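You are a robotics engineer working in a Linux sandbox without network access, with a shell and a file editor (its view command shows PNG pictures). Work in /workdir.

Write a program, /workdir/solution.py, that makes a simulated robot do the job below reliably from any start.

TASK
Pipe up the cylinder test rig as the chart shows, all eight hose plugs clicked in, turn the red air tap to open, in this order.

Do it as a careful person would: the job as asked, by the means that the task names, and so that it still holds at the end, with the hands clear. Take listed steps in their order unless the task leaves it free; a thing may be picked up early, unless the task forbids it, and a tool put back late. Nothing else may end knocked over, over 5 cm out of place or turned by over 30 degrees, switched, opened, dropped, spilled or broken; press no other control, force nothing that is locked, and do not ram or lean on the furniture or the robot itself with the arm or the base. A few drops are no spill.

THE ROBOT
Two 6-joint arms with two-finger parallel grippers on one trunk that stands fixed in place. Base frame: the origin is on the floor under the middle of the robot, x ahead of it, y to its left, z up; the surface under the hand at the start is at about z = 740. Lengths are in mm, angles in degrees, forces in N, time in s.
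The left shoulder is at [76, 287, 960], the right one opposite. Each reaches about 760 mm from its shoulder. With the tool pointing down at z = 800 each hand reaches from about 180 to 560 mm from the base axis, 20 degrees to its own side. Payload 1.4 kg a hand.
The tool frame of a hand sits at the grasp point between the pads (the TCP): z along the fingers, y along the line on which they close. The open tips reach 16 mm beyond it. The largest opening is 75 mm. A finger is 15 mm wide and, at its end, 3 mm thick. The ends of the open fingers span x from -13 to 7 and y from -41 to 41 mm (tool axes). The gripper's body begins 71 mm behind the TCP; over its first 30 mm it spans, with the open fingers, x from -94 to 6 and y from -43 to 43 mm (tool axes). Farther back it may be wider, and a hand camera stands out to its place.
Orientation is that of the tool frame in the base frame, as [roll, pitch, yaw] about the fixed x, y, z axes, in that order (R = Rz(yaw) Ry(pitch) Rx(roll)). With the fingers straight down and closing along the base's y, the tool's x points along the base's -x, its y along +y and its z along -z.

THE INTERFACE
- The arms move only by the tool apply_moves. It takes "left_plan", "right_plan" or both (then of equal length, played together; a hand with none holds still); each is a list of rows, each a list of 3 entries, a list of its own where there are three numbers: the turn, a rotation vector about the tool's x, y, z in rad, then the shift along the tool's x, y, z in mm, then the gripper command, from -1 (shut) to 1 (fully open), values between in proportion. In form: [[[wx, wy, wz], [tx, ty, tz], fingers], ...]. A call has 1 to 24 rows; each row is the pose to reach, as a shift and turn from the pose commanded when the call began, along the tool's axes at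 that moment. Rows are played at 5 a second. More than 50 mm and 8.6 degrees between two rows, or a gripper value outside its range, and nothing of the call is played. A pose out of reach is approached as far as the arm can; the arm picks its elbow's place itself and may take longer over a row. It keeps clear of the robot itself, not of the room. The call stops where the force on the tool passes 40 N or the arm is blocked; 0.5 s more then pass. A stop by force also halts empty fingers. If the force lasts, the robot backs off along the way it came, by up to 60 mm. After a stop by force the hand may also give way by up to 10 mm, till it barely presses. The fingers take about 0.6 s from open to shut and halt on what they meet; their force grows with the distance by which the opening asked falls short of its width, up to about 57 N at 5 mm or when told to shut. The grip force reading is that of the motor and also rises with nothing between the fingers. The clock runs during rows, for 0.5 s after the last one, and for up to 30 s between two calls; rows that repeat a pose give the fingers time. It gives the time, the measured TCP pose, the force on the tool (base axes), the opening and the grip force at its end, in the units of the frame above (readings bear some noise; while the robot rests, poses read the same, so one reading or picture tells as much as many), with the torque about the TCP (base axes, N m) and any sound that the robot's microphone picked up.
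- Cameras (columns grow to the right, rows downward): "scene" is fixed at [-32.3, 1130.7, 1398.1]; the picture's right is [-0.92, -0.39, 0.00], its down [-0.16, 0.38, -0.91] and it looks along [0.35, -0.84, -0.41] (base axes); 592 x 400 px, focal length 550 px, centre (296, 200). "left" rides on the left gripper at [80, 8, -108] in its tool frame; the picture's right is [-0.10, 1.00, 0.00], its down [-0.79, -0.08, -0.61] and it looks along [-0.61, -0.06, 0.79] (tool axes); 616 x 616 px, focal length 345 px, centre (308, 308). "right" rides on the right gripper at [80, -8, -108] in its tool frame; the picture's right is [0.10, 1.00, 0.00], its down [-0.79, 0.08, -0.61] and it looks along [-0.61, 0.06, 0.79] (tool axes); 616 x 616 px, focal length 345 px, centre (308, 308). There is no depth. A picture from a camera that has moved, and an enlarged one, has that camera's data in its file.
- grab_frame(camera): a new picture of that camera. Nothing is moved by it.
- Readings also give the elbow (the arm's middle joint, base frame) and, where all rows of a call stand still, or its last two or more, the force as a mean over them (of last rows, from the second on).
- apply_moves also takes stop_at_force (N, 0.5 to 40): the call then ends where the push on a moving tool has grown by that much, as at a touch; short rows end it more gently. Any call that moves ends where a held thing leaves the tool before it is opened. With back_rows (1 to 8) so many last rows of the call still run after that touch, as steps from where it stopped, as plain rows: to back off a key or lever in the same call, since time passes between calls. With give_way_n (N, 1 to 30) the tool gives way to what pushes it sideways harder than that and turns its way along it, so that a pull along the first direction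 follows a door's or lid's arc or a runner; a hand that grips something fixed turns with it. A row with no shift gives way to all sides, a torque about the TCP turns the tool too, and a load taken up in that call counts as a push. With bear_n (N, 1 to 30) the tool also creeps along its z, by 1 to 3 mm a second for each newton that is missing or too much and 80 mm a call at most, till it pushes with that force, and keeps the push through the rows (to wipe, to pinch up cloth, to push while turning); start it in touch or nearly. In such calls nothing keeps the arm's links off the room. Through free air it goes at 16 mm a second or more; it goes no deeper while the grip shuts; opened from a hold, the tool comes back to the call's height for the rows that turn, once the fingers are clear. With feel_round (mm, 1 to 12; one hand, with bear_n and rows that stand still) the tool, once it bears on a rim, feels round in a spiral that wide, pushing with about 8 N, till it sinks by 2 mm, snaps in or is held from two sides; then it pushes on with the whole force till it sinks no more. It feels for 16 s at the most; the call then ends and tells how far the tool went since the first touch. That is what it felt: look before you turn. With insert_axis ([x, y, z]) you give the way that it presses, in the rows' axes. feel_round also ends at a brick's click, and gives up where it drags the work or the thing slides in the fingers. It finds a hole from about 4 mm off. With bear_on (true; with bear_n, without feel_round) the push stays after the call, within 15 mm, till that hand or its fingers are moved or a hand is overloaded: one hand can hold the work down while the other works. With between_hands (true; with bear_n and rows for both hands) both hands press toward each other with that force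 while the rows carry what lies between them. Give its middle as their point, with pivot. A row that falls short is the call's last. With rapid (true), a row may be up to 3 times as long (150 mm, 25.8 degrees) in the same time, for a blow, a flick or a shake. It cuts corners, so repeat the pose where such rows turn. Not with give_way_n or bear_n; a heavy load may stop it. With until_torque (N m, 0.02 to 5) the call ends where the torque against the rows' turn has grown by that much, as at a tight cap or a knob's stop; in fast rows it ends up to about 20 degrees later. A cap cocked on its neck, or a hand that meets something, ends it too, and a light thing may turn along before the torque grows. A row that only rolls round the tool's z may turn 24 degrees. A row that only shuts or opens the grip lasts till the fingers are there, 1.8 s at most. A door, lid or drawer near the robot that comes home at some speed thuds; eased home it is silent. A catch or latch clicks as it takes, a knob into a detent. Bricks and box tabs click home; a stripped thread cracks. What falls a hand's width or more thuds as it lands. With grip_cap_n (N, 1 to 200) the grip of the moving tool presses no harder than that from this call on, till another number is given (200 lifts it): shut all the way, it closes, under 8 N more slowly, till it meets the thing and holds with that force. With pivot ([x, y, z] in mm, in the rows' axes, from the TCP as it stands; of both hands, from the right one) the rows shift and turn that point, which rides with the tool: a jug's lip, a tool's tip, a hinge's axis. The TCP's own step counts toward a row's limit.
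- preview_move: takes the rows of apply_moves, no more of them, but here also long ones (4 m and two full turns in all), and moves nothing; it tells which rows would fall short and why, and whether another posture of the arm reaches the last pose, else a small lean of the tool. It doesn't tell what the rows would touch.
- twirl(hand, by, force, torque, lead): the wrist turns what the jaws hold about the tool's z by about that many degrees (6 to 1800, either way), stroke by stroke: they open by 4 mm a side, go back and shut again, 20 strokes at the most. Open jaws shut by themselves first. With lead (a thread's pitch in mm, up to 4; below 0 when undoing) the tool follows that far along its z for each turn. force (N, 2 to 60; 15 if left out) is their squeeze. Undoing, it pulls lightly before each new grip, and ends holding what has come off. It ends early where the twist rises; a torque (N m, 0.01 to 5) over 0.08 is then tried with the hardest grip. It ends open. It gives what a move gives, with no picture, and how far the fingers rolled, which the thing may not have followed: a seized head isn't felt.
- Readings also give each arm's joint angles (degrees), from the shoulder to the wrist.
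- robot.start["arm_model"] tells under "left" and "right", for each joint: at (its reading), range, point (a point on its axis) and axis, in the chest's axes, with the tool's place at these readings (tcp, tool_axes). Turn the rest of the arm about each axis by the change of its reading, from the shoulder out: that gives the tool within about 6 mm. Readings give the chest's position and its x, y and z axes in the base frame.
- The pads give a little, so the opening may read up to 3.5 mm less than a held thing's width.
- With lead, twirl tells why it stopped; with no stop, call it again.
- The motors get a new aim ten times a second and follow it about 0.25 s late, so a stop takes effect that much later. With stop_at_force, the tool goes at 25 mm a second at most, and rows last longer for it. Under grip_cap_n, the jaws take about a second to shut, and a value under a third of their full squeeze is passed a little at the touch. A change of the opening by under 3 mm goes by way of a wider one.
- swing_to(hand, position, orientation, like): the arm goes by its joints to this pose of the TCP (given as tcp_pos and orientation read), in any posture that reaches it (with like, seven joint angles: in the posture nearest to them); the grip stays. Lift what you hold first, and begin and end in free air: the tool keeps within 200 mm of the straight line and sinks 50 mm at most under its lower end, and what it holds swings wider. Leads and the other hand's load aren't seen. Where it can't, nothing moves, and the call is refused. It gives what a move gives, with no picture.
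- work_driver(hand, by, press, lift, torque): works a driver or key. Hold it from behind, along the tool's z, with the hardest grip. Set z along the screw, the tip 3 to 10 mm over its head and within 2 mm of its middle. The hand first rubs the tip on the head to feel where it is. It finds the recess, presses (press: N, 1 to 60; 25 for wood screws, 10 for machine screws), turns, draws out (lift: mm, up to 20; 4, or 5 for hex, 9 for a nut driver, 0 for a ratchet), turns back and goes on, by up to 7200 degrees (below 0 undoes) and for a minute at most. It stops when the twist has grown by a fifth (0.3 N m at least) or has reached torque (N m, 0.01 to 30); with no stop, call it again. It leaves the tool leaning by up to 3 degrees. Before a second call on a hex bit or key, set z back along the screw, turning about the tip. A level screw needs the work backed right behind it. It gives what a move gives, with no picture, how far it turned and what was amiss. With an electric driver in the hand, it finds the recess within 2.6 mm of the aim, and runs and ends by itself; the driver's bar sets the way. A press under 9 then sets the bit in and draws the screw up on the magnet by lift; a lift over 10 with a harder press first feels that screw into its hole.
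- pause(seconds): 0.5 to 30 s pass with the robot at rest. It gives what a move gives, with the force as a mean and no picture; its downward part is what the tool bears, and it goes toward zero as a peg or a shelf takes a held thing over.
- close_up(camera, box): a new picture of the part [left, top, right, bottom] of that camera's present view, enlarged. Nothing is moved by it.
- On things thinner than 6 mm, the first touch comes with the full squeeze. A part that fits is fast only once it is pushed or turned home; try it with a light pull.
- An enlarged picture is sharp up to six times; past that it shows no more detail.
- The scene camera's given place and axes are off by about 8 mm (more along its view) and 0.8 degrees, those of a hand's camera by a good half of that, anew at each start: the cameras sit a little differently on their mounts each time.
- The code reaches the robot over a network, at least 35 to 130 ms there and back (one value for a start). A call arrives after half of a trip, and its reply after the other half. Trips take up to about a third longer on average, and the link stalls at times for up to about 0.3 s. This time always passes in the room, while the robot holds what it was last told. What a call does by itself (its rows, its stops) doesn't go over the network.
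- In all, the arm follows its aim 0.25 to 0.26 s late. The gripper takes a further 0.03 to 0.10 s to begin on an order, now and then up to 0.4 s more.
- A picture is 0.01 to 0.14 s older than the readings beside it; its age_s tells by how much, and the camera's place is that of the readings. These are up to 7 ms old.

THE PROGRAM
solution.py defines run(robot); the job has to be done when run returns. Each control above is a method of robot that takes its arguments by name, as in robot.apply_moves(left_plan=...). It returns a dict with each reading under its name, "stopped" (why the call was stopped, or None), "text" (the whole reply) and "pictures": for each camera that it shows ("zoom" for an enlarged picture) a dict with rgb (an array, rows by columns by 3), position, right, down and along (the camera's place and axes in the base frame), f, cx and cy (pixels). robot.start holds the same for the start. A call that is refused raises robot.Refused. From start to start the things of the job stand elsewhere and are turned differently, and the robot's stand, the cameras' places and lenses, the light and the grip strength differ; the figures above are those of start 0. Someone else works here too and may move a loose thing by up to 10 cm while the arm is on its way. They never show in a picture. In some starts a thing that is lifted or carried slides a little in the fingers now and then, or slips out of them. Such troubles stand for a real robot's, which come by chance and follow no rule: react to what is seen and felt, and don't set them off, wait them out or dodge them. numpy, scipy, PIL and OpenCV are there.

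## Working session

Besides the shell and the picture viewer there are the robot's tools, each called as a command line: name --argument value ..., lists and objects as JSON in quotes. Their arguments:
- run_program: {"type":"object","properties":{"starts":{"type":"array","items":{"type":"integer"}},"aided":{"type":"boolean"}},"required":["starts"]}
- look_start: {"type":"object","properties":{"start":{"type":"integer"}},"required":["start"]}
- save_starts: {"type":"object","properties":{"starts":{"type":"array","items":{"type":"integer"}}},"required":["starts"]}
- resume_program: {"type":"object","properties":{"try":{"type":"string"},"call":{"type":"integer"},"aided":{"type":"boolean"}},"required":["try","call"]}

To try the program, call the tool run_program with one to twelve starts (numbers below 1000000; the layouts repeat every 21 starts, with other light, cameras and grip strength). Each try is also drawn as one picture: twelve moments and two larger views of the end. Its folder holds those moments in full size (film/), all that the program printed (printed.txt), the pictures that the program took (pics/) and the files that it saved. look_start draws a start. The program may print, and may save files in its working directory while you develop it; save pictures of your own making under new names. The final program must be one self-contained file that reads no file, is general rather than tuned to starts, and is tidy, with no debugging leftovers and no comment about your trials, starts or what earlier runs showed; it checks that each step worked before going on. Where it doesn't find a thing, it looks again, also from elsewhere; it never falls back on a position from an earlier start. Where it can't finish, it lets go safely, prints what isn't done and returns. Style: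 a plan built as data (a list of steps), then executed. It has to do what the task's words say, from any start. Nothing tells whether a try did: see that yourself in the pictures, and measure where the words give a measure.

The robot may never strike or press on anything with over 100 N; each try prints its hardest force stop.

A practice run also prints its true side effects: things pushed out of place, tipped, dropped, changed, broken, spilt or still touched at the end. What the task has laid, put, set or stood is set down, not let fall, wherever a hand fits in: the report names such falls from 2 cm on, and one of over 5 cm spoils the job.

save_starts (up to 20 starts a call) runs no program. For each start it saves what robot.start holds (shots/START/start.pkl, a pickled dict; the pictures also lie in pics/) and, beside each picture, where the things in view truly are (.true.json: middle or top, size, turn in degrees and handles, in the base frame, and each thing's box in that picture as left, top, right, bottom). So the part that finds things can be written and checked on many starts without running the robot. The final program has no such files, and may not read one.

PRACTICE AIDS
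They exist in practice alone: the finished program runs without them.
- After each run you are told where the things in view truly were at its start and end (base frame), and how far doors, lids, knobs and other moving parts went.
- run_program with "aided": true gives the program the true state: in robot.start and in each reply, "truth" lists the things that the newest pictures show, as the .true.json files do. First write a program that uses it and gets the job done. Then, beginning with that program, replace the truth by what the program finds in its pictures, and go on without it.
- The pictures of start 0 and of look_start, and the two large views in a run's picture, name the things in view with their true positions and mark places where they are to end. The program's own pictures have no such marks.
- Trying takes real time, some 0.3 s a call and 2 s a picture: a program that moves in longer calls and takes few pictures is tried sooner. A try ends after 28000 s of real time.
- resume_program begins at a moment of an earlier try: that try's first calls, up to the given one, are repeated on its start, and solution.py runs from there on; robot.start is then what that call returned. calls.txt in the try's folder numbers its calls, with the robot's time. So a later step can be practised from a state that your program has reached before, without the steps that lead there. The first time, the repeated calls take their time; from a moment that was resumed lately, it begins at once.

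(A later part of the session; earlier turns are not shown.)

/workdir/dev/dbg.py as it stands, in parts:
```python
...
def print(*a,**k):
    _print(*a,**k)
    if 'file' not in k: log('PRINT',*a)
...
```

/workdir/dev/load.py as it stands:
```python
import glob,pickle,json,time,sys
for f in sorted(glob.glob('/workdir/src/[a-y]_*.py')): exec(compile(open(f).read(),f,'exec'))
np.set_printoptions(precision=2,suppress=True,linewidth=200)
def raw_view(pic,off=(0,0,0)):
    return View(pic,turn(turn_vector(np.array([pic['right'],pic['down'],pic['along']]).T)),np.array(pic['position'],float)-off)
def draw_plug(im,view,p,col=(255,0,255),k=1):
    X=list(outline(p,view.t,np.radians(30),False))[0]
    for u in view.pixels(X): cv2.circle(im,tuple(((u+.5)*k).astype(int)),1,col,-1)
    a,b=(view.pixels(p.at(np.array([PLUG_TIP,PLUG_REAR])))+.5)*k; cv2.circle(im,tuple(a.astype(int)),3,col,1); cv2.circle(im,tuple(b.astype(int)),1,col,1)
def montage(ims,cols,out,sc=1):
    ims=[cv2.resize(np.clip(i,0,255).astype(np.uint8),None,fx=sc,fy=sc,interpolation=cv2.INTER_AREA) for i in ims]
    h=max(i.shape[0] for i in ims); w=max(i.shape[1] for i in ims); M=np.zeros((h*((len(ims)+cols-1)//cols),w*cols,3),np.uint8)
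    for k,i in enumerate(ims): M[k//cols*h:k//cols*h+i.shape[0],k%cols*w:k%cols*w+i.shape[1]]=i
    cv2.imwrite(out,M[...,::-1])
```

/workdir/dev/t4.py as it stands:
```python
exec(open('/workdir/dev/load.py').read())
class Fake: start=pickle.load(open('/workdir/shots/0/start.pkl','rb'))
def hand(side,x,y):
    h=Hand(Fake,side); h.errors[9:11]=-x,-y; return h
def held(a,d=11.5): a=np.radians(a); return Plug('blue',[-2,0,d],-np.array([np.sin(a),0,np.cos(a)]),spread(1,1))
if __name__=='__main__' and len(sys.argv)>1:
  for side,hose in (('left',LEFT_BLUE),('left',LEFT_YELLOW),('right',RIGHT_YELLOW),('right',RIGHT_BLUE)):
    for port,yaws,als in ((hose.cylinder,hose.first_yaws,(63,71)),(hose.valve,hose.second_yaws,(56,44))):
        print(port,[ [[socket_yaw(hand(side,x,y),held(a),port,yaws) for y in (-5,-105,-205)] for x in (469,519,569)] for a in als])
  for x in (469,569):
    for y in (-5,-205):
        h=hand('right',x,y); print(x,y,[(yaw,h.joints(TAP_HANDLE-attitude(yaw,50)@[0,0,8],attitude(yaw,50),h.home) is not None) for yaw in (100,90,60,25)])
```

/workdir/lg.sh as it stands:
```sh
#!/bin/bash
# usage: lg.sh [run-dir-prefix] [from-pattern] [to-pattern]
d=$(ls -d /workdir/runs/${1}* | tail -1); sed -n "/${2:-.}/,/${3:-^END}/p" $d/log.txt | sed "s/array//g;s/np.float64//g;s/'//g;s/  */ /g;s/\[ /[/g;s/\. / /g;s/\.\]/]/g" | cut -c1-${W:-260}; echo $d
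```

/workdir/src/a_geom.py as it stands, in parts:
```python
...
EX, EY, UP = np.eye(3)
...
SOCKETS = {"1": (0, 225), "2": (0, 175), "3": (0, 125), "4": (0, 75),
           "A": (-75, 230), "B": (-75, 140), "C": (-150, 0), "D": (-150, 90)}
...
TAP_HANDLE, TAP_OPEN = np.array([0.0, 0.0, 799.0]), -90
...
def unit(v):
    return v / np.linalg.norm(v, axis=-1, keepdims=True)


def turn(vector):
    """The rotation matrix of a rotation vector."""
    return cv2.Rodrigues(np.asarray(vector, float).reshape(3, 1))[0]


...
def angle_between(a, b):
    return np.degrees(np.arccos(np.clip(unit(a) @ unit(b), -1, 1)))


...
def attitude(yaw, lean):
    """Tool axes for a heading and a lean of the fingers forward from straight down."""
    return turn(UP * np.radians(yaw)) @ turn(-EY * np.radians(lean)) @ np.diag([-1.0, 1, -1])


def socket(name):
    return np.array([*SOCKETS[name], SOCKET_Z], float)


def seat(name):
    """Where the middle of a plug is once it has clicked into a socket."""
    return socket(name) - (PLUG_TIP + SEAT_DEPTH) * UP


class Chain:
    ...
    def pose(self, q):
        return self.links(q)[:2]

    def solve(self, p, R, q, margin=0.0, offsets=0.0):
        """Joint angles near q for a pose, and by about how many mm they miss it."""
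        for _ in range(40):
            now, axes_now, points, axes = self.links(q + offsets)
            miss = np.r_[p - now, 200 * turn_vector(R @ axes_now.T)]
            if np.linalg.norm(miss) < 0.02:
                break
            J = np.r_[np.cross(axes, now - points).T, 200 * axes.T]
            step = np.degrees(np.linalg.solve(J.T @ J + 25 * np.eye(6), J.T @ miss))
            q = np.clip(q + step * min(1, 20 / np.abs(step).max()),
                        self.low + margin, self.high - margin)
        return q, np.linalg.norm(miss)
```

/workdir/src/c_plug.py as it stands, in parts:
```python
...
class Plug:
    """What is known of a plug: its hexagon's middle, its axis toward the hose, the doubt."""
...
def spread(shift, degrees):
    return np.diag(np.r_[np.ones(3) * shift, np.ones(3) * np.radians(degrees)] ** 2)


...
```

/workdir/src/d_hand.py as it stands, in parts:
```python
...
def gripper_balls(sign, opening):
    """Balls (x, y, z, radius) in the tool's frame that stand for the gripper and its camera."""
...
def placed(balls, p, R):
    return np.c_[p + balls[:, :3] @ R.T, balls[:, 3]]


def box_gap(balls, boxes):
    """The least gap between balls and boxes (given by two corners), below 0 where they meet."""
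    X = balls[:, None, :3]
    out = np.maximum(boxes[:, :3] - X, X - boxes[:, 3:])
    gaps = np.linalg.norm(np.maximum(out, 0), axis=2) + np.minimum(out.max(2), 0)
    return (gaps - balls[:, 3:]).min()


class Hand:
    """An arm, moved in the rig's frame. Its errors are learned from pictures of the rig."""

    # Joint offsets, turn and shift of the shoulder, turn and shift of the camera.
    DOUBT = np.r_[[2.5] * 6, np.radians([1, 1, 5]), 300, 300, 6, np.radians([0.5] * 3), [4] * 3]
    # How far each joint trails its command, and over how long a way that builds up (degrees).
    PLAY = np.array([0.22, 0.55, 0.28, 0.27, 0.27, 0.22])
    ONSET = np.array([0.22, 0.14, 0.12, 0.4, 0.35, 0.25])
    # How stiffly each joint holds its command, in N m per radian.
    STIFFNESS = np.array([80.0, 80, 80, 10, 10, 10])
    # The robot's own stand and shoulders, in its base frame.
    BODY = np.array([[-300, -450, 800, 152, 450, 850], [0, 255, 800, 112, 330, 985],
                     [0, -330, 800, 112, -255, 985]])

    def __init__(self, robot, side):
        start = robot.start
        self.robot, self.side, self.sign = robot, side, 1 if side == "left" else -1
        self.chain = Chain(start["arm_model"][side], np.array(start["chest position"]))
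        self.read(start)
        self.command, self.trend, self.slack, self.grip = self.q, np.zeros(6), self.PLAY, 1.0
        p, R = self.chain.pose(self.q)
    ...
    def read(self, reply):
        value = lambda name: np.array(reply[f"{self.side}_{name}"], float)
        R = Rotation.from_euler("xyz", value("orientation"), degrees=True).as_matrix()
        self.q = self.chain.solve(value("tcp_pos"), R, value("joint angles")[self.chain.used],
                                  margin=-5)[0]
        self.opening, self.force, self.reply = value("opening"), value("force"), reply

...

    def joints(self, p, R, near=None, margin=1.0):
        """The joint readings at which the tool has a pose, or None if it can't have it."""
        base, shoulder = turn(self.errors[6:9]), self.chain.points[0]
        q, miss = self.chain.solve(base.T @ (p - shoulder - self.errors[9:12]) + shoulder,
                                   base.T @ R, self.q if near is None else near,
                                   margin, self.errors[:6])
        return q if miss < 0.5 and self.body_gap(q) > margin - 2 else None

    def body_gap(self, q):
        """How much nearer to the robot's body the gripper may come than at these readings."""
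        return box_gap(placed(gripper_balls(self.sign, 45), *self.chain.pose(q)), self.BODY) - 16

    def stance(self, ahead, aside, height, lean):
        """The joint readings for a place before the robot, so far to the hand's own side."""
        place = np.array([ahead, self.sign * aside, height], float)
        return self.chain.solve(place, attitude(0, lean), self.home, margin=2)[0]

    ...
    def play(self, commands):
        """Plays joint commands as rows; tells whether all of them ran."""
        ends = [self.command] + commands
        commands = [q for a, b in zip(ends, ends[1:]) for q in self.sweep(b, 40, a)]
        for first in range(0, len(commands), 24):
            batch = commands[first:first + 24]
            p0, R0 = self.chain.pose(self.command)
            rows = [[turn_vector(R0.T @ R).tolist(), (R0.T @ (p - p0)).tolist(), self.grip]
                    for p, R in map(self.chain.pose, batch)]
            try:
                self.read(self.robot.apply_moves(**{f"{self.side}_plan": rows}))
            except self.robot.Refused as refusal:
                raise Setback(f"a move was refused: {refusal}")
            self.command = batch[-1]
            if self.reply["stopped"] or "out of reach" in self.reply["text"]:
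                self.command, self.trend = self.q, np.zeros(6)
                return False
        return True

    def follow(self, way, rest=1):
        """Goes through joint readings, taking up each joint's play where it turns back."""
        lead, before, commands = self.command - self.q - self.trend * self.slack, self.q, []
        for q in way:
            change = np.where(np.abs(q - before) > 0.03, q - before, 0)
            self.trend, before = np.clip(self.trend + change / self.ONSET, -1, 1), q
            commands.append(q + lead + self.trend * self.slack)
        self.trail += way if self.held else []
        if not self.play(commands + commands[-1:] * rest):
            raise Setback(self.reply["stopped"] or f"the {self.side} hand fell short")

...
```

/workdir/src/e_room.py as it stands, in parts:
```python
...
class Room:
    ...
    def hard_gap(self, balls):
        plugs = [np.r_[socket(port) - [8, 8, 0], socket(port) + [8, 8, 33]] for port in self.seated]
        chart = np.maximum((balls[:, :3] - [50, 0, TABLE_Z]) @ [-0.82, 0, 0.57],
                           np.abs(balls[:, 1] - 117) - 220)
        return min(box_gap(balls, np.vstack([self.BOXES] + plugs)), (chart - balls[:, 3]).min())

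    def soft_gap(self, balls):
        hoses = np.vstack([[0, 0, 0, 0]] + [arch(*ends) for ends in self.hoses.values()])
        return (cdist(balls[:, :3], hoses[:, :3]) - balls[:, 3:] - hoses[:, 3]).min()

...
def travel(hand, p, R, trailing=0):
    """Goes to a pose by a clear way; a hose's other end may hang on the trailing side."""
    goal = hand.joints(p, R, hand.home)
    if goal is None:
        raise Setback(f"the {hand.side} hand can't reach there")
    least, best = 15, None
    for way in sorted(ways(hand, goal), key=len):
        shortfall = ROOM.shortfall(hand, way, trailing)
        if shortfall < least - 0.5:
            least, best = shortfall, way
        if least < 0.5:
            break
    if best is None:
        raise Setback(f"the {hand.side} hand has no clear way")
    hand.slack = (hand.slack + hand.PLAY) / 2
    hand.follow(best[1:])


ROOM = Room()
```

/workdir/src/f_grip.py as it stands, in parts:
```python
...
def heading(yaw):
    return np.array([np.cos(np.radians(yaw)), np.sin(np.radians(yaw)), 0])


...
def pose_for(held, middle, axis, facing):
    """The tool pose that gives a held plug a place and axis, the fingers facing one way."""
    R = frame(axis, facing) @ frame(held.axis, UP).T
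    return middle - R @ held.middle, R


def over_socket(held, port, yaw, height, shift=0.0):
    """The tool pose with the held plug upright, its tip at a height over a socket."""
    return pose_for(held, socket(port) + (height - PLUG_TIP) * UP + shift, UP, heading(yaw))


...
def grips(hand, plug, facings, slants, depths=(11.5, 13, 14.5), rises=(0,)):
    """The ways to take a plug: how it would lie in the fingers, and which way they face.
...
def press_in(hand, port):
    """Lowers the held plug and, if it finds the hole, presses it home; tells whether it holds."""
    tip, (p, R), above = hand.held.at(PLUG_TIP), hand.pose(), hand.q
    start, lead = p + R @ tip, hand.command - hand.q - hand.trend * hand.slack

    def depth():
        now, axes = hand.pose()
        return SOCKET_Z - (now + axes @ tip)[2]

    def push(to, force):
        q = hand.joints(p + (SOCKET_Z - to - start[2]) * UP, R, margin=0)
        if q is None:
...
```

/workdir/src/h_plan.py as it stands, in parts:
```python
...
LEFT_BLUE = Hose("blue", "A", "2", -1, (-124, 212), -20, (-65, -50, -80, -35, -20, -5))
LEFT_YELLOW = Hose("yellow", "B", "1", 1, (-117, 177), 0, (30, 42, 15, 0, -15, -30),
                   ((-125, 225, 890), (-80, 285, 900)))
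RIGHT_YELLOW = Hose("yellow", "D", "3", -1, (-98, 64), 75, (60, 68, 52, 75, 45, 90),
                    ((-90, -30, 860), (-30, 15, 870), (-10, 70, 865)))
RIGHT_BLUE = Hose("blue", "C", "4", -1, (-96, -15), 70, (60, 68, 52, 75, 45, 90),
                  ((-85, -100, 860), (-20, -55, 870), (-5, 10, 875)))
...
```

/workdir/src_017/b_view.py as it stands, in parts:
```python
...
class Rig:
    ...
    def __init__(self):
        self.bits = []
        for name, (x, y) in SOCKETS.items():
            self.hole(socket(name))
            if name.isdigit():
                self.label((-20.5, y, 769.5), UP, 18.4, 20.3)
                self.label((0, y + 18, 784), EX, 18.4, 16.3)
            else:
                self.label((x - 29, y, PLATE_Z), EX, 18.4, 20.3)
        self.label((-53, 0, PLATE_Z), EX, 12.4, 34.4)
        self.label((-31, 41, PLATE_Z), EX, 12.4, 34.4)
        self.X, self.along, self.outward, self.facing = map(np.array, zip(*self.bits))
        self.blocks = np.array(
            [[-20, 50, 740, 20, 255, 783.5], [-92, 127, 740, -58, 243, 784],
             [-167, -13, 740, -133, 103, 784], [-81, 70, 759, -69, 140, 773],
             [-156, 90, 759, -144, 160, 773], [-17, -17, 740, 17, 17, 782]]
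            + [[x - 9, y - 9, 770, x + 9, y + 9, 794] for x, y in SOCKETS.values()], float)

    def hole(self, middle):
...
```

run_program --starts '[13,4]' --aided true

```text
start 13: the program ran to its end; ended at 46 s after 26 calls; force stops 0; side effects: none; picture: runs/021_start13/film.png
truly, at the start (base frame, mm): yellow air hose middle [427.0, 269.0, 744.0]; yellow hose plug middle [333.0, 284.0, 748.0], turned 97.0 degrees; yellow hose plug middle [340.0, 231.0, 748.0], turned 97.0 degrees; blue air hose middle [503.0, 150.0, 744.0]; blue hose plug middle [419.0, 193.0, 748.0], turned 77.0 degrees; blue hose plug middle [407.0, 141.0, 748.0], turned 77.0 degrees; yellow air hose middle [434.0, -285.0, 744.0]; yellow hose plug middle [353.0, -234.0, 748.0], turned 74.0 degrees; yellow hose plug middle [338.0, -286.0, 748.0], turned 74.0 degrees; blue air hose middle [501.0, -393.0, 744.0]; blue hose plug middle [416.0, -351.0, 748.0], turned 80.0 degrees; blue hose plug middle [407.0, -404.0, 748.0], turned 80.0 degrees; red air tap middle [516.0, -155.0, 796.0], turned to 0.0 degrees (shut 0.0, open -90.0); blue t-shirt middle [268.0, 553.0, 766.0], its own corners (two of the hem, then the upper outer ends) [[379.0, 500.0, 742.0], [258.0, 477.0, 742.0], [361.0, 623.0, 751.0], [355.0, 425.0, 741.0]], the middle of its top edge [167.0, 519.0, 743.0], 17% lying open; folded green t-shirt middle [578.0, 541.0, 769.0], turned -89.0 degrees; valve bonnet middle [331.0, -522.0, 767.0], turned 90.0 degrees
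truly, at the end (base frame, mm): yellow air hose middle [427.0, 269.0, 744.0]; yellow hose plug middle [333.0, 284.0, 748.0], turned 97.0 degrees; yellow hose plug middle [340.0, 231.0, 748.0], turned 97.0 degrees; blue air hose middle [503.0, 150.0, 744.0]; blue hose plug middle [419.0, 193.0, 748.0], turned 77.0 degrees; blue hose plug middle [407.0, 141.0, 748.0], turned 77.0 degrees; yellow air hose middle [434.0, -285.0, 744.0]; yellow hose plug middle [353.0, -234.0, 748.0], turned 74.0 degrees; yellow hose plug middle [338.0, -286.0, 748.0], turned 74.0 degrees; blue air hose middle [501.0, -393.0, 744.0]; blue hose plug middle [416.0, -351.0, 748.0], turned 80.0 degrees; blue hose plug middle [407.0, -404.0, 748.0], turned 80.0 degrees; red air tap middle [516.0, -155.0, 796.0], turned to 0.0 degrees (shut 0.0, open -90.0); valve bonnet middle [331.0, -522.0, 767.0], turned 90.0 degrees; blue t-shirt middle [268.0, 553.0, 766.0], its own corners (two of the hem, then the upper outer ends) [[379.0, 500.0, 742.0], [258.0, 477.0, 742.0], [361.0, 623.0, 751.0], [355.0, 425.0, 741.0]], the middle of its top edge [167.0, 519.0, 743.0], 17% lying open; valve bonnet middle [394.0, -520.0, 767.0], turned 85.0 degrees
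truly, parts that move: red air tap turns from 0 (shut) to -90 (open) degrees: 0 at the start, 0 to 0 on the way, 0 at the end
left [ 0.  10.  88.  86.5 90.   0. ] [ 0.2 -0.1 -0.1  0.1  0.1 -0.1] [-4. -0. -2.] [ 313.  299. 1010.]
left [  0.   10.   88.   86.5  90.  -25. ] [ 0.1 -0.1 -0.1 -0.   0.1  0.2] [-2. -0. -1.] [ 318.  318. 1010.]
left [ 0.  10.  88.  86.5 90.  25. ] [ 0.  -0.1  0.  -0.  -0.1 -0.1] [-2. -1. -1.] [ 318.  281. 1009.]
left [ 0.  45.  52.  86.5 90.   0. ] [ 0.1 -0.5  0.2 -0.3  0.1  0.2] [-2.  1.  0.] [459. 299. 942.]
left [  0.   45.   52.   86.5  90.  -25. ] [ 0.1 -0.5  0.6 -0.4  0.1  0. ] [ 2. -1.  1.] [462. 318. 940.]
left [ 0.  45.  52.  86.5 90.  25. ] [ 0.  -0.4  0.3 -0.3  0.  -0.1] [-0.  0.  0.] [463. 281. 940.]
right [ 0.  10.  88.  86.5 90.   0. ] [ 0.  -0.1  0.  -0.1 -0.   0.1] [-2.  1. -1.] [ 314. -300. 1009.]
right [  0.   10.   88.   86.5  90.  -25. ] [ 0.1 -0.1 -0.  -0.3  0.   0.2] [2. 0. 2.] [ 319. -318. 1009.]
right [ 0.  10.  88.  86.5 90.  25. ] [-0.  -0.1  0.  -0.2 -0.1 -0.3] [-1.  0. -2.] [ 318. -281. 1009.]
right [ 0.  45.  52.  86.5 90.   0. ] [-0.1 -0.6  0.5 -3.1 -0.   0. ] [-6. -0. -2.] [ 469. -300.  939.]
right [  0.   45.   52.   86.5  90.  -25. ] [-0.1 -0.3 -0.  -3.1  0.   0.1] [ 0.  0. -0.] [ 475. -320.  939.]
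right [ 0.  45.  52.  86.5 90.  25. ] [ 0.1 -0.2  0.1 -3.1  0.1 -0. ] [-4. -0. -2.] [ 475. -281.  937.]

start 4: the program ran to its end; ended at 45 s after 26 calls; force stops 0; side effects: none; picture: runs/021_start4/film.png
truly, at the start (base frame, mm): yellow air hose middle [456.0, 268.0, 744.0]; yellow hose plug middle [384.0, 330.0, 748.0], turned 65.0 degrees; yellow hose plug middle [362.0, 281.0, 748.0], turned 65.0 degrees; blue air hose middle [380.0, 272.0, 749.0]; blue hose plug middle [288.0, 263.0, 748.0], turned 110.0 degrees; blue hose plug middle [306.0, 212.0, 748.0], turned 110.0 degrees; yellow air hose middle [390.0, -194.0, 744.0]; yellow hose plug middle [297.0, -172.0, 748.0], turned 93.0 degrees; yellow hose plug middle [300.0, -226.0, 748.0], turned 93.0 degrees; blue air hose middle [424.0, -355.0, 744.0]; blue hose plug middle [359.0, -286.0, 748.0], turned 60.0 degrees; blue hose plug middle [332.0, -332.0, 748.0], turned 60.0 degrees; red air tap middle [466.0, -105.0, 796.0], turned to 0.0 degrees (shut 0.0, open -90.0); piping chart middle [630.0, 23.0, 873.0], turned -88.0 degrees
truly, at the end (base frame, mm): yellow air hose middle [456.0, 268.0, 744.0]; yellow hose plug middle [384.0, 330.0, 748.0], turned 65.0 degrees; yellow hose plug middle [362.0, 281.0, 748.0], turned 65.0 degrees; blue air hose middle [380.0, 272.0, 749.0]; blue hose plug middle [288.0, 263.0, 748.0], turned 110.0 degrees; blue hose plug middle [306.0, 212.0, 748.0], turned 110.0 degrees; yellow air hose middle [390.0, -194.0, 744.0]; yellow hose plug middle [297.0, -172.0, 748.0], turned 93.0 degrees; yellow hose plug middle [300.0, -226.0, 748.0], turned 93.0 degrees; blue air hose middle [424.0, -355.0, 744.0]; blue hose plug middle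 [359.0, -286.0, 748.0], turned 60.0 degrees; blue hose plug middle [332.0, -332.0, 748.0], turned 60.0 degrees; red air tap middle [466.0, -105.0, 796.0], turned to 0.0 degrees (shut 0.0, open -90.0); valve bonnet middle [281.0, -472.0, 767.0], turned 90.0 degrees; valve bonnet middle [344.0, -470.0, 767.0], turned 85.0 degrees; valve bonnet middle [404.0, -472.0, 767.0], turned 91.0 degrees
truly, parts that move: red air tap turns from 0 (shut) to -90 (open) degrees: 0 at the start, 0 to 0 on the way, 0 at the end
left [ 0.  10.  88.  86.5 90.   0. ] [-0.   0.  -0.3  0.2  0.2  0.1] [-3. -1. -1.] [ 314.  301. 1010.]
left [  0.   10.   88.   86.5  90.  -25. ] [ 0.1  0.2 -0.2 -0.2  0.1  0.2] [1. 0. 1.] [ 320.  318. 1009.]
left [ 0.  10.  88.  86.5 90.  25. ] [-0.1  0.2 -0.1  0.1 -0.1 -0.3] [ 1. -2.  0.] [ 318.  282. 1008.]
left [ 0.  45.  52.  86.5 90.   0. ] [-0.  -0.2 -0.1 -0.6  0.   0.1] [ 3. -0.  1.] [461. 300. 940.]
left [  0.   45.   52.   86.5  90.  -25. ] [ 0.1  0.1 -0.3 -0.7 -0.   0.2] [-2.  0.  0.] [467. 318. 939.]
left [ 0.  45.  52.  86.5 90.  25. ] [ 0.1  0.1  0.4 -0.8 -0.  -0. ] [ 5. -0.  1.] [464. 280. 937.]
right [ 0.  10.  88.  86.5 90.   0. ] [ 0.1 -0.2  0.  -0.2  0.1  0.2] [1. 1. 1.] [ 314. -300. 1010.]
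right [  0.   10.   88.   86.5  90.  -25. ] [ 0.1 -0.1  0.4 -0.4 -0.   0.1] [-0.  1. -1.] [ 318. -318. 1007.]
right [ 0.  10.  88.  86.5 90.  25. ] [ 0.2 -0.1  0.3 -0.  -0.1  0. ] [-5. -0. -2.] [ 317. -280. 1008.]
right [ 0.  45.  52.  86.5 90.   0. ] [ 0.1  0.1 -0.6  0.1  0.1  0.2] [-6. -0. -2.] [ 460. -299.  941.]
right [  0.   45.   52.   86.5  90.  -25. ] [-0.1  0.1  0.1 -0.4 -0.1  0.1] [ 3. -0.  1.] [ 464. -319.  937.]
right [ 0.  45.  52.  86.5 90.  25. ] [ 0.  -0.   0.4 -0.5 -0.  -0.1] [2. 0. 1.] [ 463. -281.  937.]
```

```bash
cd /workdir && cp -r src src_020 && python3 - <<'EOF'
import re
def sub(f,a,b,n=1):
    s=open(f).read(); assert s.count(a)>=1,(f,a); open(f,'w').write(s.replace(a,b) if n==0 else s.replace(a,b,n))
sub('src/a_geom.py','''    def solve(self, p, R, q, margin=0.0, offsets=0.0):
        """Joint angles near q for a pose, and by about how many mm they miss it."""
''','''    def solve(self, p, R, q, limits=(-np.inf, np.inf), offsets=0.0):
        """Joint angles near q for a pose, and by about how many mm they miss it."""
''')
sub('src/a_geom.py','''            q = np.clip(q + step * min(1, 20 / np.abs(step).max()),
                        self.low + margin, self.high - margin)
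''','''            q = np.clip(q + step * min(1, 20 / np.abs(step).max()), *limits)
''')
sub('src/d_hand.py','''        self.q = self.chain.solve(value("tcp_pos"), R, value("joint angles")[self.chain.used],
                                  margin=-5)[0]
''','''        self.q = self.chain.solve(value("tcp_pos"), R, value("joint angles")[self.chain.used])[0]
''')
sub('src/d_hand.py','''    def joints(self, p, R, near=None, margin=1.0):''','''    def limits(self, margin):
        """The joints' ranges. A joint that is truly farther on than it reads stops earlier."""
        offsets = 1.5 * self.errors[:6]
        return (self.chain.low + margin - np.minimum(offsets, 0),
                self.chain.high - margin - np.maximum(offsets, 0))

    def joints(self, p, R, near=None, margin=1.0):''')
sub('src/d_hand.py','''                                   margin, self.errors[:6])''','''                                   self.limits(margin), self.errors[:6])''')
sub('src/d_hand.py','self.home, margin=2)[0]','self.home, self.limits(3))[0]')
sub('src/d_hand.py','''        ends = [self.command] + commands
''','''        ends = [self.command] + [np.clip(q, self.chain.low, self.chain.high) for q in commands]
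''')
sub('src/d_hand.py','''        lead, before, commands = self.command - self.q - self.trend * self.slack, self.q, []
''','''        lead, before, commands = self.lead(), self.q, []
''')
sub('src/d_hand.py','''    def follow(self, way, rest=1):''','''    def lead(self):
        """By how much the commands lead the joints to bear the load, apart from their play."""
        return np.clip(self.command - self.q - self.trend * self.slack, -self.GIVE, self.GIVE)

    def follow(self, way, rest=1):''')
sub('src/d_hand.py','''    STIFFNESS = np.array([80.0, 80, 80, 10, 10, 10])
''','''    STIFFNESS = np.array([80.0, 80, 80, 10, 10, 10])
    # The most by which each gives under the weight and the pull of a hose (degrees).
    GIVE = np.array([2.0, 2.5, 2.5, 3.5, 3.5, 3.5])
''')
sub('src/f_grip.py','hand.command - hand.q - hand.trend * hand.slack','hand.lead()')
sub('src/e_room.py','''    hand.follow(best[1:])
''','''    hand.follow(best[1:])
    if not hand.held:
        hand.command = hand.q + hand.trend * hand.slack
''')
sub('src/b_view.py','''            [[-20, 50, 740, 20, 255, 783.5], [-92, 127, 740, -58, 243, 784],
             [-167, -13, 740, -133, 103, 784], [-81, 70, 759, -69, 140, 773],
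             [-156, 90, 759, -144, 160, 773], [-17, -17, 740, 17, 17, 782]]
            + [[x - 9, y - 9, 770, x + 9, y + 9, 794] for x, y in SOCKETS.values()], float)
''','''            [[-20, 50, 740, 20, 255, 783.5], [-17, -17, 740, 17, 17, 782],
             [-90, 140, 740, -60, 230, 782], [-81, 70, 759, -69, 140, 773],
             [-165, 0, 740, -135, 90, 782], [-156, 90, 759, -144, 160, 773]]
            + [[x - 17, y - 13, 740, x + 17, y + 13, 784] for x, y in SOCKETS.values()]
            + [[x - 9, y - 9, 770, x + 9, y + 9, 794] for x, y in SOCKETS.values()], float)
''')
EOF
cat > dev/t19.py <<'EOF'
exec(open('/workdir/dev/t4.py').read())
np.set_printoptions(precision=0)
ROOM.seated=['A','2']
for x,y in ((469,-55),(469,-105),(469,-155),(519,-55),(519,-155),(569,-5),(569,-205)):
    h=hand('left',x,y); print('rig',x,y)
    for yaw in (30,35,40,45):
        ROOM.seated=['A','2']
        a=heading(yaw+90); ps=[over_socket(held(63),'B',yaw,*k) for k in ((-13,0),(30,0),(85,25*a),(85,25*a-40*heading(yaw)))]
        qs=[h.joints(*p,h.home,2) for p in ps]
        ROOM.seated=['A','2','B']
        pos=socket('B')+57*heading(yaw+84); pos[2]=777; pos[0]=min(pos[0],-99); pl=Plug('blue',pos,unit(UP+.13*heading(yaw+92)),spread(1,1)); row=[]
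        for gy in (45,30,15,0,-15,-30,-45):
            g=next((g for g in grips(h,pl,[heading(gy)],(63,60,57,54,50,45,40),(12.5,),(0,3,5.5))),None)
            row.append(f'{gy}:{0 if not g else round(angle_between(g[0].axis,-UP))}')
        print('  ',yaw,pos[:2],qs[0],qs[3],[q is not None for q in qs].count(False),*row)
EOF
python3 dev/t19.py
```

```text
rig 469 -55
   30 [-99. 192.] [ 53.  33. 117.  17. 152.  75.] [ 60.  18. 112.  49. 153.  89.] 0 45:0 30:0 15:0 0:0 -15:0 -30:0 -45:0
   35 [-103.  190.] [ 53.  36. 110.  31. 153.  86.] [ 60.  24. 104.  62. 153. 101.] 0 45:0 30:63 15:0 0:0 -15:40 -30:0 -45:0
   40 [-107.  187.] [ 53.  41. 102.  44. 153.  97.] [ 60.  29.  96.  73. 151. 111.] 0 45:57 30:60 15:0 0:0 -15:0 -30:45 -45:54
   45 [-111.  184.] [ 53.  45.  94.  56. 152. 107.] None 1 45:57 30:60 15:0 0:0 -15:0 -30:45 -45:54
rig 469 -105
   30 [-99. 192.] [ 57.  41. 101.  33. 153.  84.] [ 63.  28.  97.  62. 153.  98.] 0 45:0 30:0 15:0 0:0 -15:0 -30:0 -45:0
   35 [-103.  190.] [ 57.  45.  93.  46. 153.  95.] [ 64.  34.  88.  74. 152. 108.] 0 45:0 30:63 15:0 0:0 -15:40 -30:0 -45:0
   40 [-107.  187.] [ 57.  50.  84.  60. 152. 106.] None 1 45:54 30:60 15:0 0:0 -15:0 -30:54 -45:57
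   45 [-111.  184.] [ 57.  55.  76.  72. 151. 115.] None 2 45:50 30:60 15:0 0:0 -15:0 -30:54 -45:57
rig 469 -155
   30 [-99. 192.] [ 61.  50.  83.  48. 153.  92.] [ 67.  40.  78.  74. 152. 104.] 0 45:0 30:0 15:0 0:0 -15:0 -30:0 -45:0
   35 [-103.  190.] [ 61.  56.  73.  62. 152. 103.] None 1 45:0 30:63 15:0 0:0 -15:40 -30:0 -45:0
   40 [-107.  187.] [ 61.  62.  62.  76. 151. 113.] None 2 45:45 30:60 15:0 0:0 -15:0 -30:57 -45:57
   45 [-111.  184.] None None 4 45:45 30:60 15:0 0:0 -15:0 -30:57 -45:57
rig 519 -55
   30 [-99. 192.] [ 47.  37. 111.   9. 150.  63.] [ 53.  20. 109.  36. 152.  74.] 0 45:0 30:0 15:0 0:60 -15:0 -30:0 -45:0
   35 [-103.  190.] [ 48.  40. 104.  22. 152.  74.] [ 53.  26. 101.  50. 153.  86.] 0 45:0 30:63 15:60 0:57 -15:57 -30:0 -45:0
   40 [-107.  187.] [ 48.  44.  96.  36. 153.  85.] [ 53.  32.  92.  63. 153.  98.] 0 45:63 30:60 15:60 0:57 -15:57 -30:57 -45:57
   45 [-111.  184.] [ 48.  48.  88.  49. 153.  96.] [ 54.  38.  82.  76. 152. 108.] 0 45:63 30:60 15:60 0:57 -15:57 -30:57 -45:57
rig 519 -155
   30 [-99. 192.] [ 56.  53.  78.  40. 153.  80.] [ 61.  42.  75.  64. 153.  91.] 0 45:0 30:0 15:0 0:60 -15:0 -30:0 -45:0
   35 [-103.  190.] [ 56.  59.  67.  56. 153.  91.] [ 61.  49.  62.  80. 152. 102.] 0 45:0 30:63 15:60 0:57 -15:57 -30:0 -45:0
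   40 [-107.  187.] [ 56.  66.  53.  72. 152. 102.] None 1 45:57 30:60 15:60 0:57 -15:57 -30:57 -45:57
   45 [-111.  184.] None None 4 45:54 30:60 15:60 0:57 -15:57 -30:57 -45:57
rig 569 -5
   30 [-99. 192.] [ 37.  36. 115.  -9. 145.  47.] [ 41.  16. 117.  14. 148.  53.] 0 45:0 30:0 15:0 0:60 -15:0 -30:0 -45:0
   35 [-103.  190.] [ 37.  38. 109.   2. 148.  55.] [ 42.  21. 110.  26. 150.  63.] 0 45:0 30:63 15:60 0:57 -15:57 -30:0 -45:0
   40 [-107.  187.] [ 38.  41. 103.  14. 151.  65.] [ 43.  26. 101.  39. 152.  75.] 0 45:63 30:60 15:60 0:57 -15:57 -30:57 -45:57
   45 [-111.  184.] [ 38.  45.  95.  27. 152.  75.] [ 43.  31.  92.  53. 153.  87.] 0 45:63 30:60 15:60 0:57 -15:57 -30:57 -45:57
rig 569 -205
   30 [-99. 192.] [ 54.  73.  40.  56. 152.  77.] [ 58.  62.  39.  77. 153.  87.] 0 45:0 30:0 15:0 0:60 -15:0 -30:0 -45:0
   35 [-103.  190.] None None 4 45:0 30:63 15:60 0:57 -15:57 -30:0 -45:0
   40 [-107.  187.] None None 4 45:60 30:60 15:60 0:57 -15:57 -30:57 -45:57
   45 [-111.  184.] None None 4 45:57 30:60 15:60 0:57 -15:57 -30:57 -45:57
```

```bash
cd /workdir && cat > /tmp/t.py <<'EOF'
exec(open('/workdir/dev/t4.py').read())
np.set_printoptions(precision=0)
ROOM.seated=['A','2','B']
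h=hand('left',469,-105)
pl=Plug('blue',[-103,190,777],unit(UP+.13*heading(127)),spread(1,1))
for gy in (30,15,0,-15,-30):
  for sl in (63,54,45):
    H=held(sl,12.5); H.middle=H.middle-3*H.axis; p,R=pose_for(H,pl.middle,pl.axis,heading(gy)); o=[]
    for back in (0,20,45):
        pp=p-back*R[:,2]; base=turn(h.errors[6:9])
        q,miss=h.chain.solve(pp-h.errors[9:12],R,h.home,h.limits(2))
        b=placed(gripper_balls(1,45),*h.chain.pose(q)); gs=[box_gap(b[i:i+1],h.BODY) for i in range(len(b))]; k=int(np.argmin(gs))
        o.append(f'hard{ROOM.hard_gap(placed(gripper_balls(1,27),pp,R)):.0f} miss{miss:.0f} body{h.body_gap(q):.0f}')
    print(gy,sl,*o,q,gripper_balls(1,45)[k],b[k],sep=' | ')
EOF
python3 /tmp/t.py
```

```text
30 | 63 | hard0 miss0 body9 | hard9 miss0 body12 | hard20 miss0 body10 | [ 64.  33. 121.  28. 154. 100.] | [  86.    8. -120.   18.] | [190.  -7. 778.  18.]
30 | 54 | hard1 miss0 body40 | hard19 miss0 body23 | hard28 miss0 body4 | [ 60.  26. 124.  23. 145.  90.] | [  86.    8. -120.   18.] | [190.  -2. 809.  18.]
30 | 45 | hard1 miss0 body39 | hard19 miss0 body25 | hard35 miss0 body9 | [ 55.  21. 125.  22. 135.  83.] | [  86.    8. -120.   18.] | [195.   5. 839.  18.]
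15 | 63 | hard-5 miss0 body-3 | hard3 miss0 body4 | hard18 miss0 body1 | [ 64.  24. 143. -16. 152.  66.] | [  86.    8. -120.   18.] | [173.  41. 772.  18.]
15 | 54 | hard4 miss0 body28 | hard23 miss0 body9 | hard26 miss0 body-13 | [ 59.  18. 142.  -8. 142.  64.] | [  86.    8. -120.   18.] | [173.  45. 803.  18.]
15 | 45 | hard4 miss0 body25 | hard23 miss0 body10 | hard32 miss0 body-8 | [ 54.  14. 139.   0. 131.  61.] | [  86.    8. -120.   18.] | [178.  50. 833.  18.]
0 | 63 | hard-9 miss0 body-10 | hard-2 miss0 body-2 | hard15 miss0 body2 | [ 60.  25. 159. -57. 141.  38.] | [  60.    0. -124.    6.] | [174.  87. 792.   6.]
0 | 54 | hard8 miss0 body25 | hard23 miss0 body7 | hard28 miss0 body-17 | [ 55.  15. 155. -36. 132.  40.] | [  86.    8. -120.   18.] | [168.  95. 797.  18.]
0 | 45 | hard8 miss0 body22 | hard24 miss0 body7 | hard33 miss0 body-12 | [ 50.  10. 149. -19. 123.  41.] | [  86.    8. -120.   18.] | [174.  98. 827.  18.]
-15 | 63 | hard-13 miss0 body-13 | hard-6 miss0 body-7 | hard7 miss1 body1 | [ 52.  33. 168. -86. 123.  19.] | [ -44.    0. -230.   55.] | [124. 162. 922.  55.]
-15 | 54 | hard4 miss0 body23 | hard21 miss0 body16 | hard34 miss0 body-8 | [ 48.  16. 164. -56. 116.  22.] | [  86.    8. -120.   18.] | [177. 145. 792.  18.]
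-15 | 45 | hard4 miss0 body29 | hard20 miss0 body15 | hard38 miss0 body-4 | [ 44.   7. 157. -32. 110.  23.] | [  86.    8. -120.   18.] | [182. 146. 823.  18.]
-30 | 63 | hard-15 miss46 body-10 | hard-8 miss65 body-9 | hard0 miss81 body-23 | [ 39.  38. 173. -86.  97.   6.] | [ -44.    0. -230.   55.] | [146. 221. 920.  55.]
-30 | 54 | hard1 miss0 body28 | hard16 miss0 body26 | hard31 miss0 body4 | [ 37.  18. 168. -67.  95.   6.] | [ -44.    0. -230.   55.] | [171. 208. 957.  55.]
-30 | 45 | hard1 miss0 body47 | hard16 miss0 body33 | hard36 miss0 body17 | [ 36.   7. 160. -39.  93.   6.] | [  86.    8. -120.   18.] | [203. 191. 820.  18.]
```

```bash
cd /workdir && cat > /tmp/t.py <<'EOF'
exec(open('/workdir/dev/t4.py').read())
np.set_printoptions(precision=0)
ROOM.seated=list(SOCKETS); ROOM.hoses={h:(seat(h.cylinder),seat(h.valve)) for h in (LEFT_BLUE,LEFT_YELLOW,RIGHT_YELLOW,RIGHT_BLUE)}
ROOM.BOXES=np.array([b for b in ROOM.BOXES if not(abs(b[0])<30 and abs(b[1])<30)])
for lean in (50,60,40):
  for yaw in (90,70,50,40,35,30,25,20):
    R=attitude(yaw,lean); p=TAP_HANDLE+2*UP-R@[-2,0,8]; o=[]
    for op in (46,66,8):
        b=placed(gripper_balls(-1,op),p,R); o.append(f'op{op} hard{ROOM.hard_gap(b):.0f} soft{ROOM.soft_gap(b):.0f}')
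    print(lean,yaw,*o,[hand('right',x,y).joints(p,R,hand('right',x,y).home,2) is not None for x,y in((469,-55),(469,-155),(569,-5),(569,-205))])
EOF
python3 /tmp/t.py; for r in 020_start13 020_start2 018_start5; do W=200 ./lg.sh $r 'STEP open the air' | grep -v heldfit; done
```

```text
50 90 op46 hard39 soft12 op66 hard39 soft7 op8 hard39 soft20 [True, True, True, True]
50 70 op46 hard36 soft2 op66 hard35 soft-6 op8 hard39 soft14 [True, True, True, True]
50 50 op46 hard30 soft-4 op66 hard25 soft-13 op8 hard39 soft7 [True, True, True, True]
50 40 op46 hard29 soft-3 op66 hard22 soft-11 op8 hard39 soft4 [True, True, True, True]
50 35 op46 hard28 soft-2 op66 hard21 soft-11 op8 hard39 soft3 [True, True, True, True]
50 30 op46 hard27 soft-1 op66 hard19 soft-9 op8 hard39 soft2 [True, True, True, True]
50 25 op46 hard27 soft1 op66 hard18 soft-7 op8 hard39 soft2 [True, True, True, True]
50 20 op46 hard26 soft0 op66 hard17 soft-6 op8 hard34 soft0 [True, True, True, True]
60 90 op46 hard31 soft28 op66 hard31 soft24 op8 hard31 soft37 [True, True, True, True]
60 70 op46 hard31 soft14 op66 hard31 soft7 op8 hard31 soft27 [True, True, True, True]
60 50 op46 hard31 soft3 op66 hard25 soft-6 op8 hard31 soft14 [True, True, True, True]
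60 40 op46 hard29 soft-1 op66 hard21 soft-10 op8 hard31 soft7 [True, True, True, True]
60 35 op46 hard28 soft-3 op66 hard20 soft-13 op8 hard31 soft4 [True, True, True, True]
60 30 op46 hard27 soft-3 op66 hard18 soft-12 op8 hard31 soft1 [True, True, True, True]
60 25 op46 hard26 soft-2 op66 hard17 soft-10 op8 hard31 soft-1 [True, True, True, True]
60 20 op46 hard25 soft-2 op66 hard16 soft-11 op8 hard29 soft-2 [True, True, True, True]
40 90 op46 hard39 soft-3 op66 hard39 soft-6 op8 hard39 soft3 [True, True, True, True]
40 70 op46 hard36 soft-10 op66 hard35 soft-15 op8 hard39 soft1 [True, True, True, True]
40 50 op46 hard30 soft-7 op66 hard25 soft-16 op8 hard39 soft2 [True, True, True, True]
40 40 op46 hard28 soft-0 op66 hard22 soft-7 op8 hard39 soft4 [True, True, True, True]
40 35 op46 hard28 soft0 op66 hard21 soft-7 op8 hard39 soft3 [True, True, True, True]
40 30 op46 hard27 soft-0 op66 hard20 soft-10 op8 hard39 soft3 [True, True, True, True]
40 25 op46 hard27 soft1 op66 hard19 soft-9 op8 hard39 soft3 [True, True, True, True]
40 20 op46 hard26 soft3 op66 hard18 soft-5 op8 hard35 soft3 [True, True, True, True]
STEP open the air tap right #371 t543
 travel #373 t550 [-30.9 -65.5 866.6][75 28 -0] F[-4 1 0] op66.1 cpu0.5
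 tap 3 [0.0]
 travel #376 t553 [-1.7 -50.9 833.7][93 49 -0] F[-1 1 1] op66.1 cpu0.3
 # 383 apply_moves {right hand out of reach, approached as far as the arm can: "row 1 (row 1: the arm cant take that pose from this posture; short by 0.0 mm and 4.0 degrees)"}
 # 383 TEXT time_s: 565.9
left_tcp_pos: [279.2, 379.2, 1020.6]
left_orientation: [-179.9, 0.3, 179.8]
left_force: [0.8, 0.7, 0.3]
left_mean force: [0.45, 0.2, -0.07]
left_wrist_torque: [0.0, -0.01, 0.0]
left_opening: 26.9
left_finger_force: 0.0
left_joint angles: [-16.8, 1.0, 0.0, 94.4, 84.4, 89.8, -17.0]
left_elbow: [82.9, 307.1, 1223.9]
right_tcp_pos: [508.0, -146.5, 815.8]
right_orientation: [-178.5, 52.3,
 # 385 apply_moves STOP: stopped in row 11 (right hand): the force on the tool passed its limit at 46 N (the readings are from after the stop); the commanded pose is now the measured one {}
PRINT open the air tap: stopped in row 11 (right hand): the force on the tool passed its limit at 46 N (the readings are from after the stop); the commanded pose is now the measured one
 travel #387 t576 [-40.6 -52.6 887.1][55 29 -0] F[-1 0 -1] op66.4 cpu0.3
 tap -77 [-73.0]
 travel #390 t579 [-3.7 -51 841.8][90 49 -0] F[-3 1 0] op66.4 cpu0.4
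 travel #398 t593 [-38.7 -42.5 880.9][54 31 -0] F[2 -0 -2] op65.8 cpu0.4
 tap -91 [-90.0]
STEP take the hand clear right #400 t593
 travel #401 t597 [-229.4 -225.8 1024.4][-1 -2 1] F[1 -0 1] op65.8 cpu0.2
PRINT The rig is piped up and the tap is open.
END 401 597.2
/workdir/runs/020_start13
STEP open the air tap right #329 t466
 travel #331 t473 [-19.7 -58.7 880.2][75 30 -0] F[0 -0 2] op66.1 cpu0.4
 tap 2 [0.0]
 travel #334 t476 [-1.7 -50.6 841.4][92 50 0] F[-3 1 0] op66.1 cpu0.3
 travel #343 t494 [-25.4 -57.1 877.6][75 30 1] F[-3 1 0] op66.1 cpu0.3
 tap -73 [-70.4]
 travel #346 t496 [0 -50.7 841.1][90 50 -0] F[-3 1 0] op66.1 cpu0.3
 travel #355 t510 [-26.9 -58 879.7][75 30 1] F[-0 0 -2] op65.8 cpu0.3
 tap -91 [-90.0]
STEP take the hand clear right #357 t510
 travel #358 t514 [-188.9 -224.3 1021.3][1 -1 1] F[0 0 -2] op65.8 cpu0.2
PRINT The rig is piped up and the tap is open.
END 358 514.5
/workdir/runs/020_start2
STEP open the air tap right #352 t477
 travel #354 t483 [-24.8 -61.7 880.6][75 30 -0] F[-3 0 -0] op65.8 cpu0.3
 tap 4 [0.0]
 travel #357 t486 [15.3 -48.8 838.9][94 49 -4] F[-11 5 -1] op65.8 cpu0.2
 settle [-13.2 1 -4.8] [2.2 1.7 3.2] [-1.5 -0.5 -2.6] [-0.2 0.7 0.1]
 travel #368 t507 [-22.9 -57.8 884.3][75 30 -1] F[-2 1 0] op66.3 cpu0.3
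 tap -75 [-72.5]
 travel #371 t509 [-3.3 -50.7 839.8][90 50 1] F[-6 2 -0] op66.3 cpu0.2
 settle [-1.4 1.4 -4.9] [4.9 0.2 5.3] [-4.6 0.5 -3.9] [3.2 0.9 6.1] [-0.5 -0.6 1.2]
 travel #383 t526 [-22.3 -56.7 882.5][74 31 -0] F[0 -1 -1] op66.1 cpu0.3
 tap -89 [-87.9]
STEP take the hand clear right #385 t526
 travel #386 t531 [-290.5 -172.7 1023.5][-2 -4 -2] F[2 -0 1] op66.1 cpu0.2
PRINT The rig is piped up and the tap is open.
END 386 530.9
/workdir/runs/018_start5
```

```bash
cd /workdir && cat > /tmp/t.py <<'EOF'
exec(open('/workdir/dev/t4.py').read())
np.set_printoptions(precision=0)
for x,y in((469,-55),(469,-155),(519,-55),(569,-5),(569,-105),(569,-205)):
  h=hand('right',x,y); print(x,y)
  for lean in (50,60):
    o=[]
    for yaw in (90,80):
      for back in (0,55):
        R=attitude(yaw,lean); p=TAP_HANDLE+2*UP-R@[-2,0,8+back]; o.append(h.joints(p,R,h.home,0))
    print('  ',lean,*o)
  print('   4:',*[h.joints(*over_socket(held(63),'4',yaw,hh),h.home,0) for yaw in (90,80) for hh in (-13,36)])
EOF
python3 /tmp/t.py
```

```text
469 -55
   50 [ 19.  42.  96.  21.  43. -62.] [ 13.  37.  95.  33.  42. -70.] [ 20.  38. 105.   6.  48. -48.] [ 14.  30. 107.  16.  46. -55.]
   60 [ 16.  43. 101.  11.  34. -61.] [  9.  39.  99.  26.  31. -72.] [ 17.  39. 112.  -8.  39. -45.] [ 10.  32. 114.   3.  36. -53.]
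   4: [ 24.  45.  98.  -2.  35. -46.] [ 24.  39.  96.   7.  35. -46.] [ 25.  41. 108. -18.  43. -33.] [ 25.  34. 106.  -9.  43. -33.]
469 -155
   50 [  5.  41.  97.  36.  40. -82.] [ -1.  38.  92.  50.  40. -91.] [  6.  36. 107.  19.  43. -66.] [ -0.  31. 105.  33.  41. -75.]
   60 [  2.  44.  97.  36.  30. -86.] [ -5.  44.  90.  54.  30. -99.] [  3.  37. 111.  11.  32. -66.] [ -5.  34. 107.  29.  30. -79.]
   4: [ 11.  42. 101.  16.  29. -67.] [ 11.  36.  99.  25.  29. -67.] [ 12.  37. 114.  -7.  34. -48.] [ 12.  29. 112.   2.  34. -48.]
519 -55
   50 [ 17.  52.  77.  32.  43. -65.] [ 12.  47.  76.  42.  41. -72.] [ 18.  46.  89.  16.  47. -51.] [ 13.  40.  91.  24.  45. -57.]
   60 [ 14.  52.  83.  22.  33. -63.] [  8.  49.  81.  36.  31. -74.] [ 15.  46.  96.   1.  38. -47.] [  9.  40.  99.  11.  35. -55.]
   4: [ 21.  54.  81.  10.  34. -49.] [ 21.  48.  78.  18.  34. -49.] [ 23.  49.  93.  -8.  41. -35.] [ 23.  43.  91.  -0.  41. -35.]
569 -5
   50 [ 20.  69.  45.  44.  44. -60.] [ 16.  63.  47.  52.  43. -66.] [ 21.  60.  63.  25.  49. -47.] [ 17.  53.  69.  30.  47. -51.]
   60 [ 18.  66.  56.  30.  35. -57.] [ 13.  61.  57.  40.  32. -65.] [ 19.  58.  74.   8.  41. -42.] [ 14.  51.  80.  14.  38. -48.]
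   4: [ 24.  70.  48.  23.  36. -45.] [ 24.  66.  44.  30.  36. -45.] [ 26.  62.  67.   2.  44. -32.] [ 26.  57.  64.  10.  44. -32.]
569 -105
   50 [ 10.  64.  54.  51.  41. -75.] [  5.  62.  49.  63.  40. -82.] [ 10.  55.  71.  31.  44. -60.] [  6.  50.  71.  40.  42. -66.]
   60 [  7.  64.  58.  46.  31. -76.] [  2.  64.  51.  62.  30. -86.] [  8.  55.  78.  19.  34. -57.] [  2.  51.  78.  31.  32. -66.]
   4: [ 14.  63.  60.  31.  30. -61.] [ 14.  59.  57.  38.  30. -61.] [ 15.  55.  79.   6.  36. -44.] [ 15.  50.  76.  14.  36. -44.]
569 -205
   50 [ -1.  67.  47.  68.  40. -92.] [ -6.  70.  32.  85.  40. -99.] [ -1.  57.  67.  46.  41. -76.] [ -6.  54.  63.  58.  40. -84.]
   60 [ -4.  72.  42.  73.  30. -98.] None [ -4.  58.  70.  42.  31. -78.] [ -9.  58.  64.  58.  30. -89.]
   4: [  3.  65.  55.  53.  27. -82.] [  3.  61.  51.  61.  27. -82.] [  4.  54.  79.  22.  30. -61.] [  4.  49.  76.  30.  30. -61.]
```

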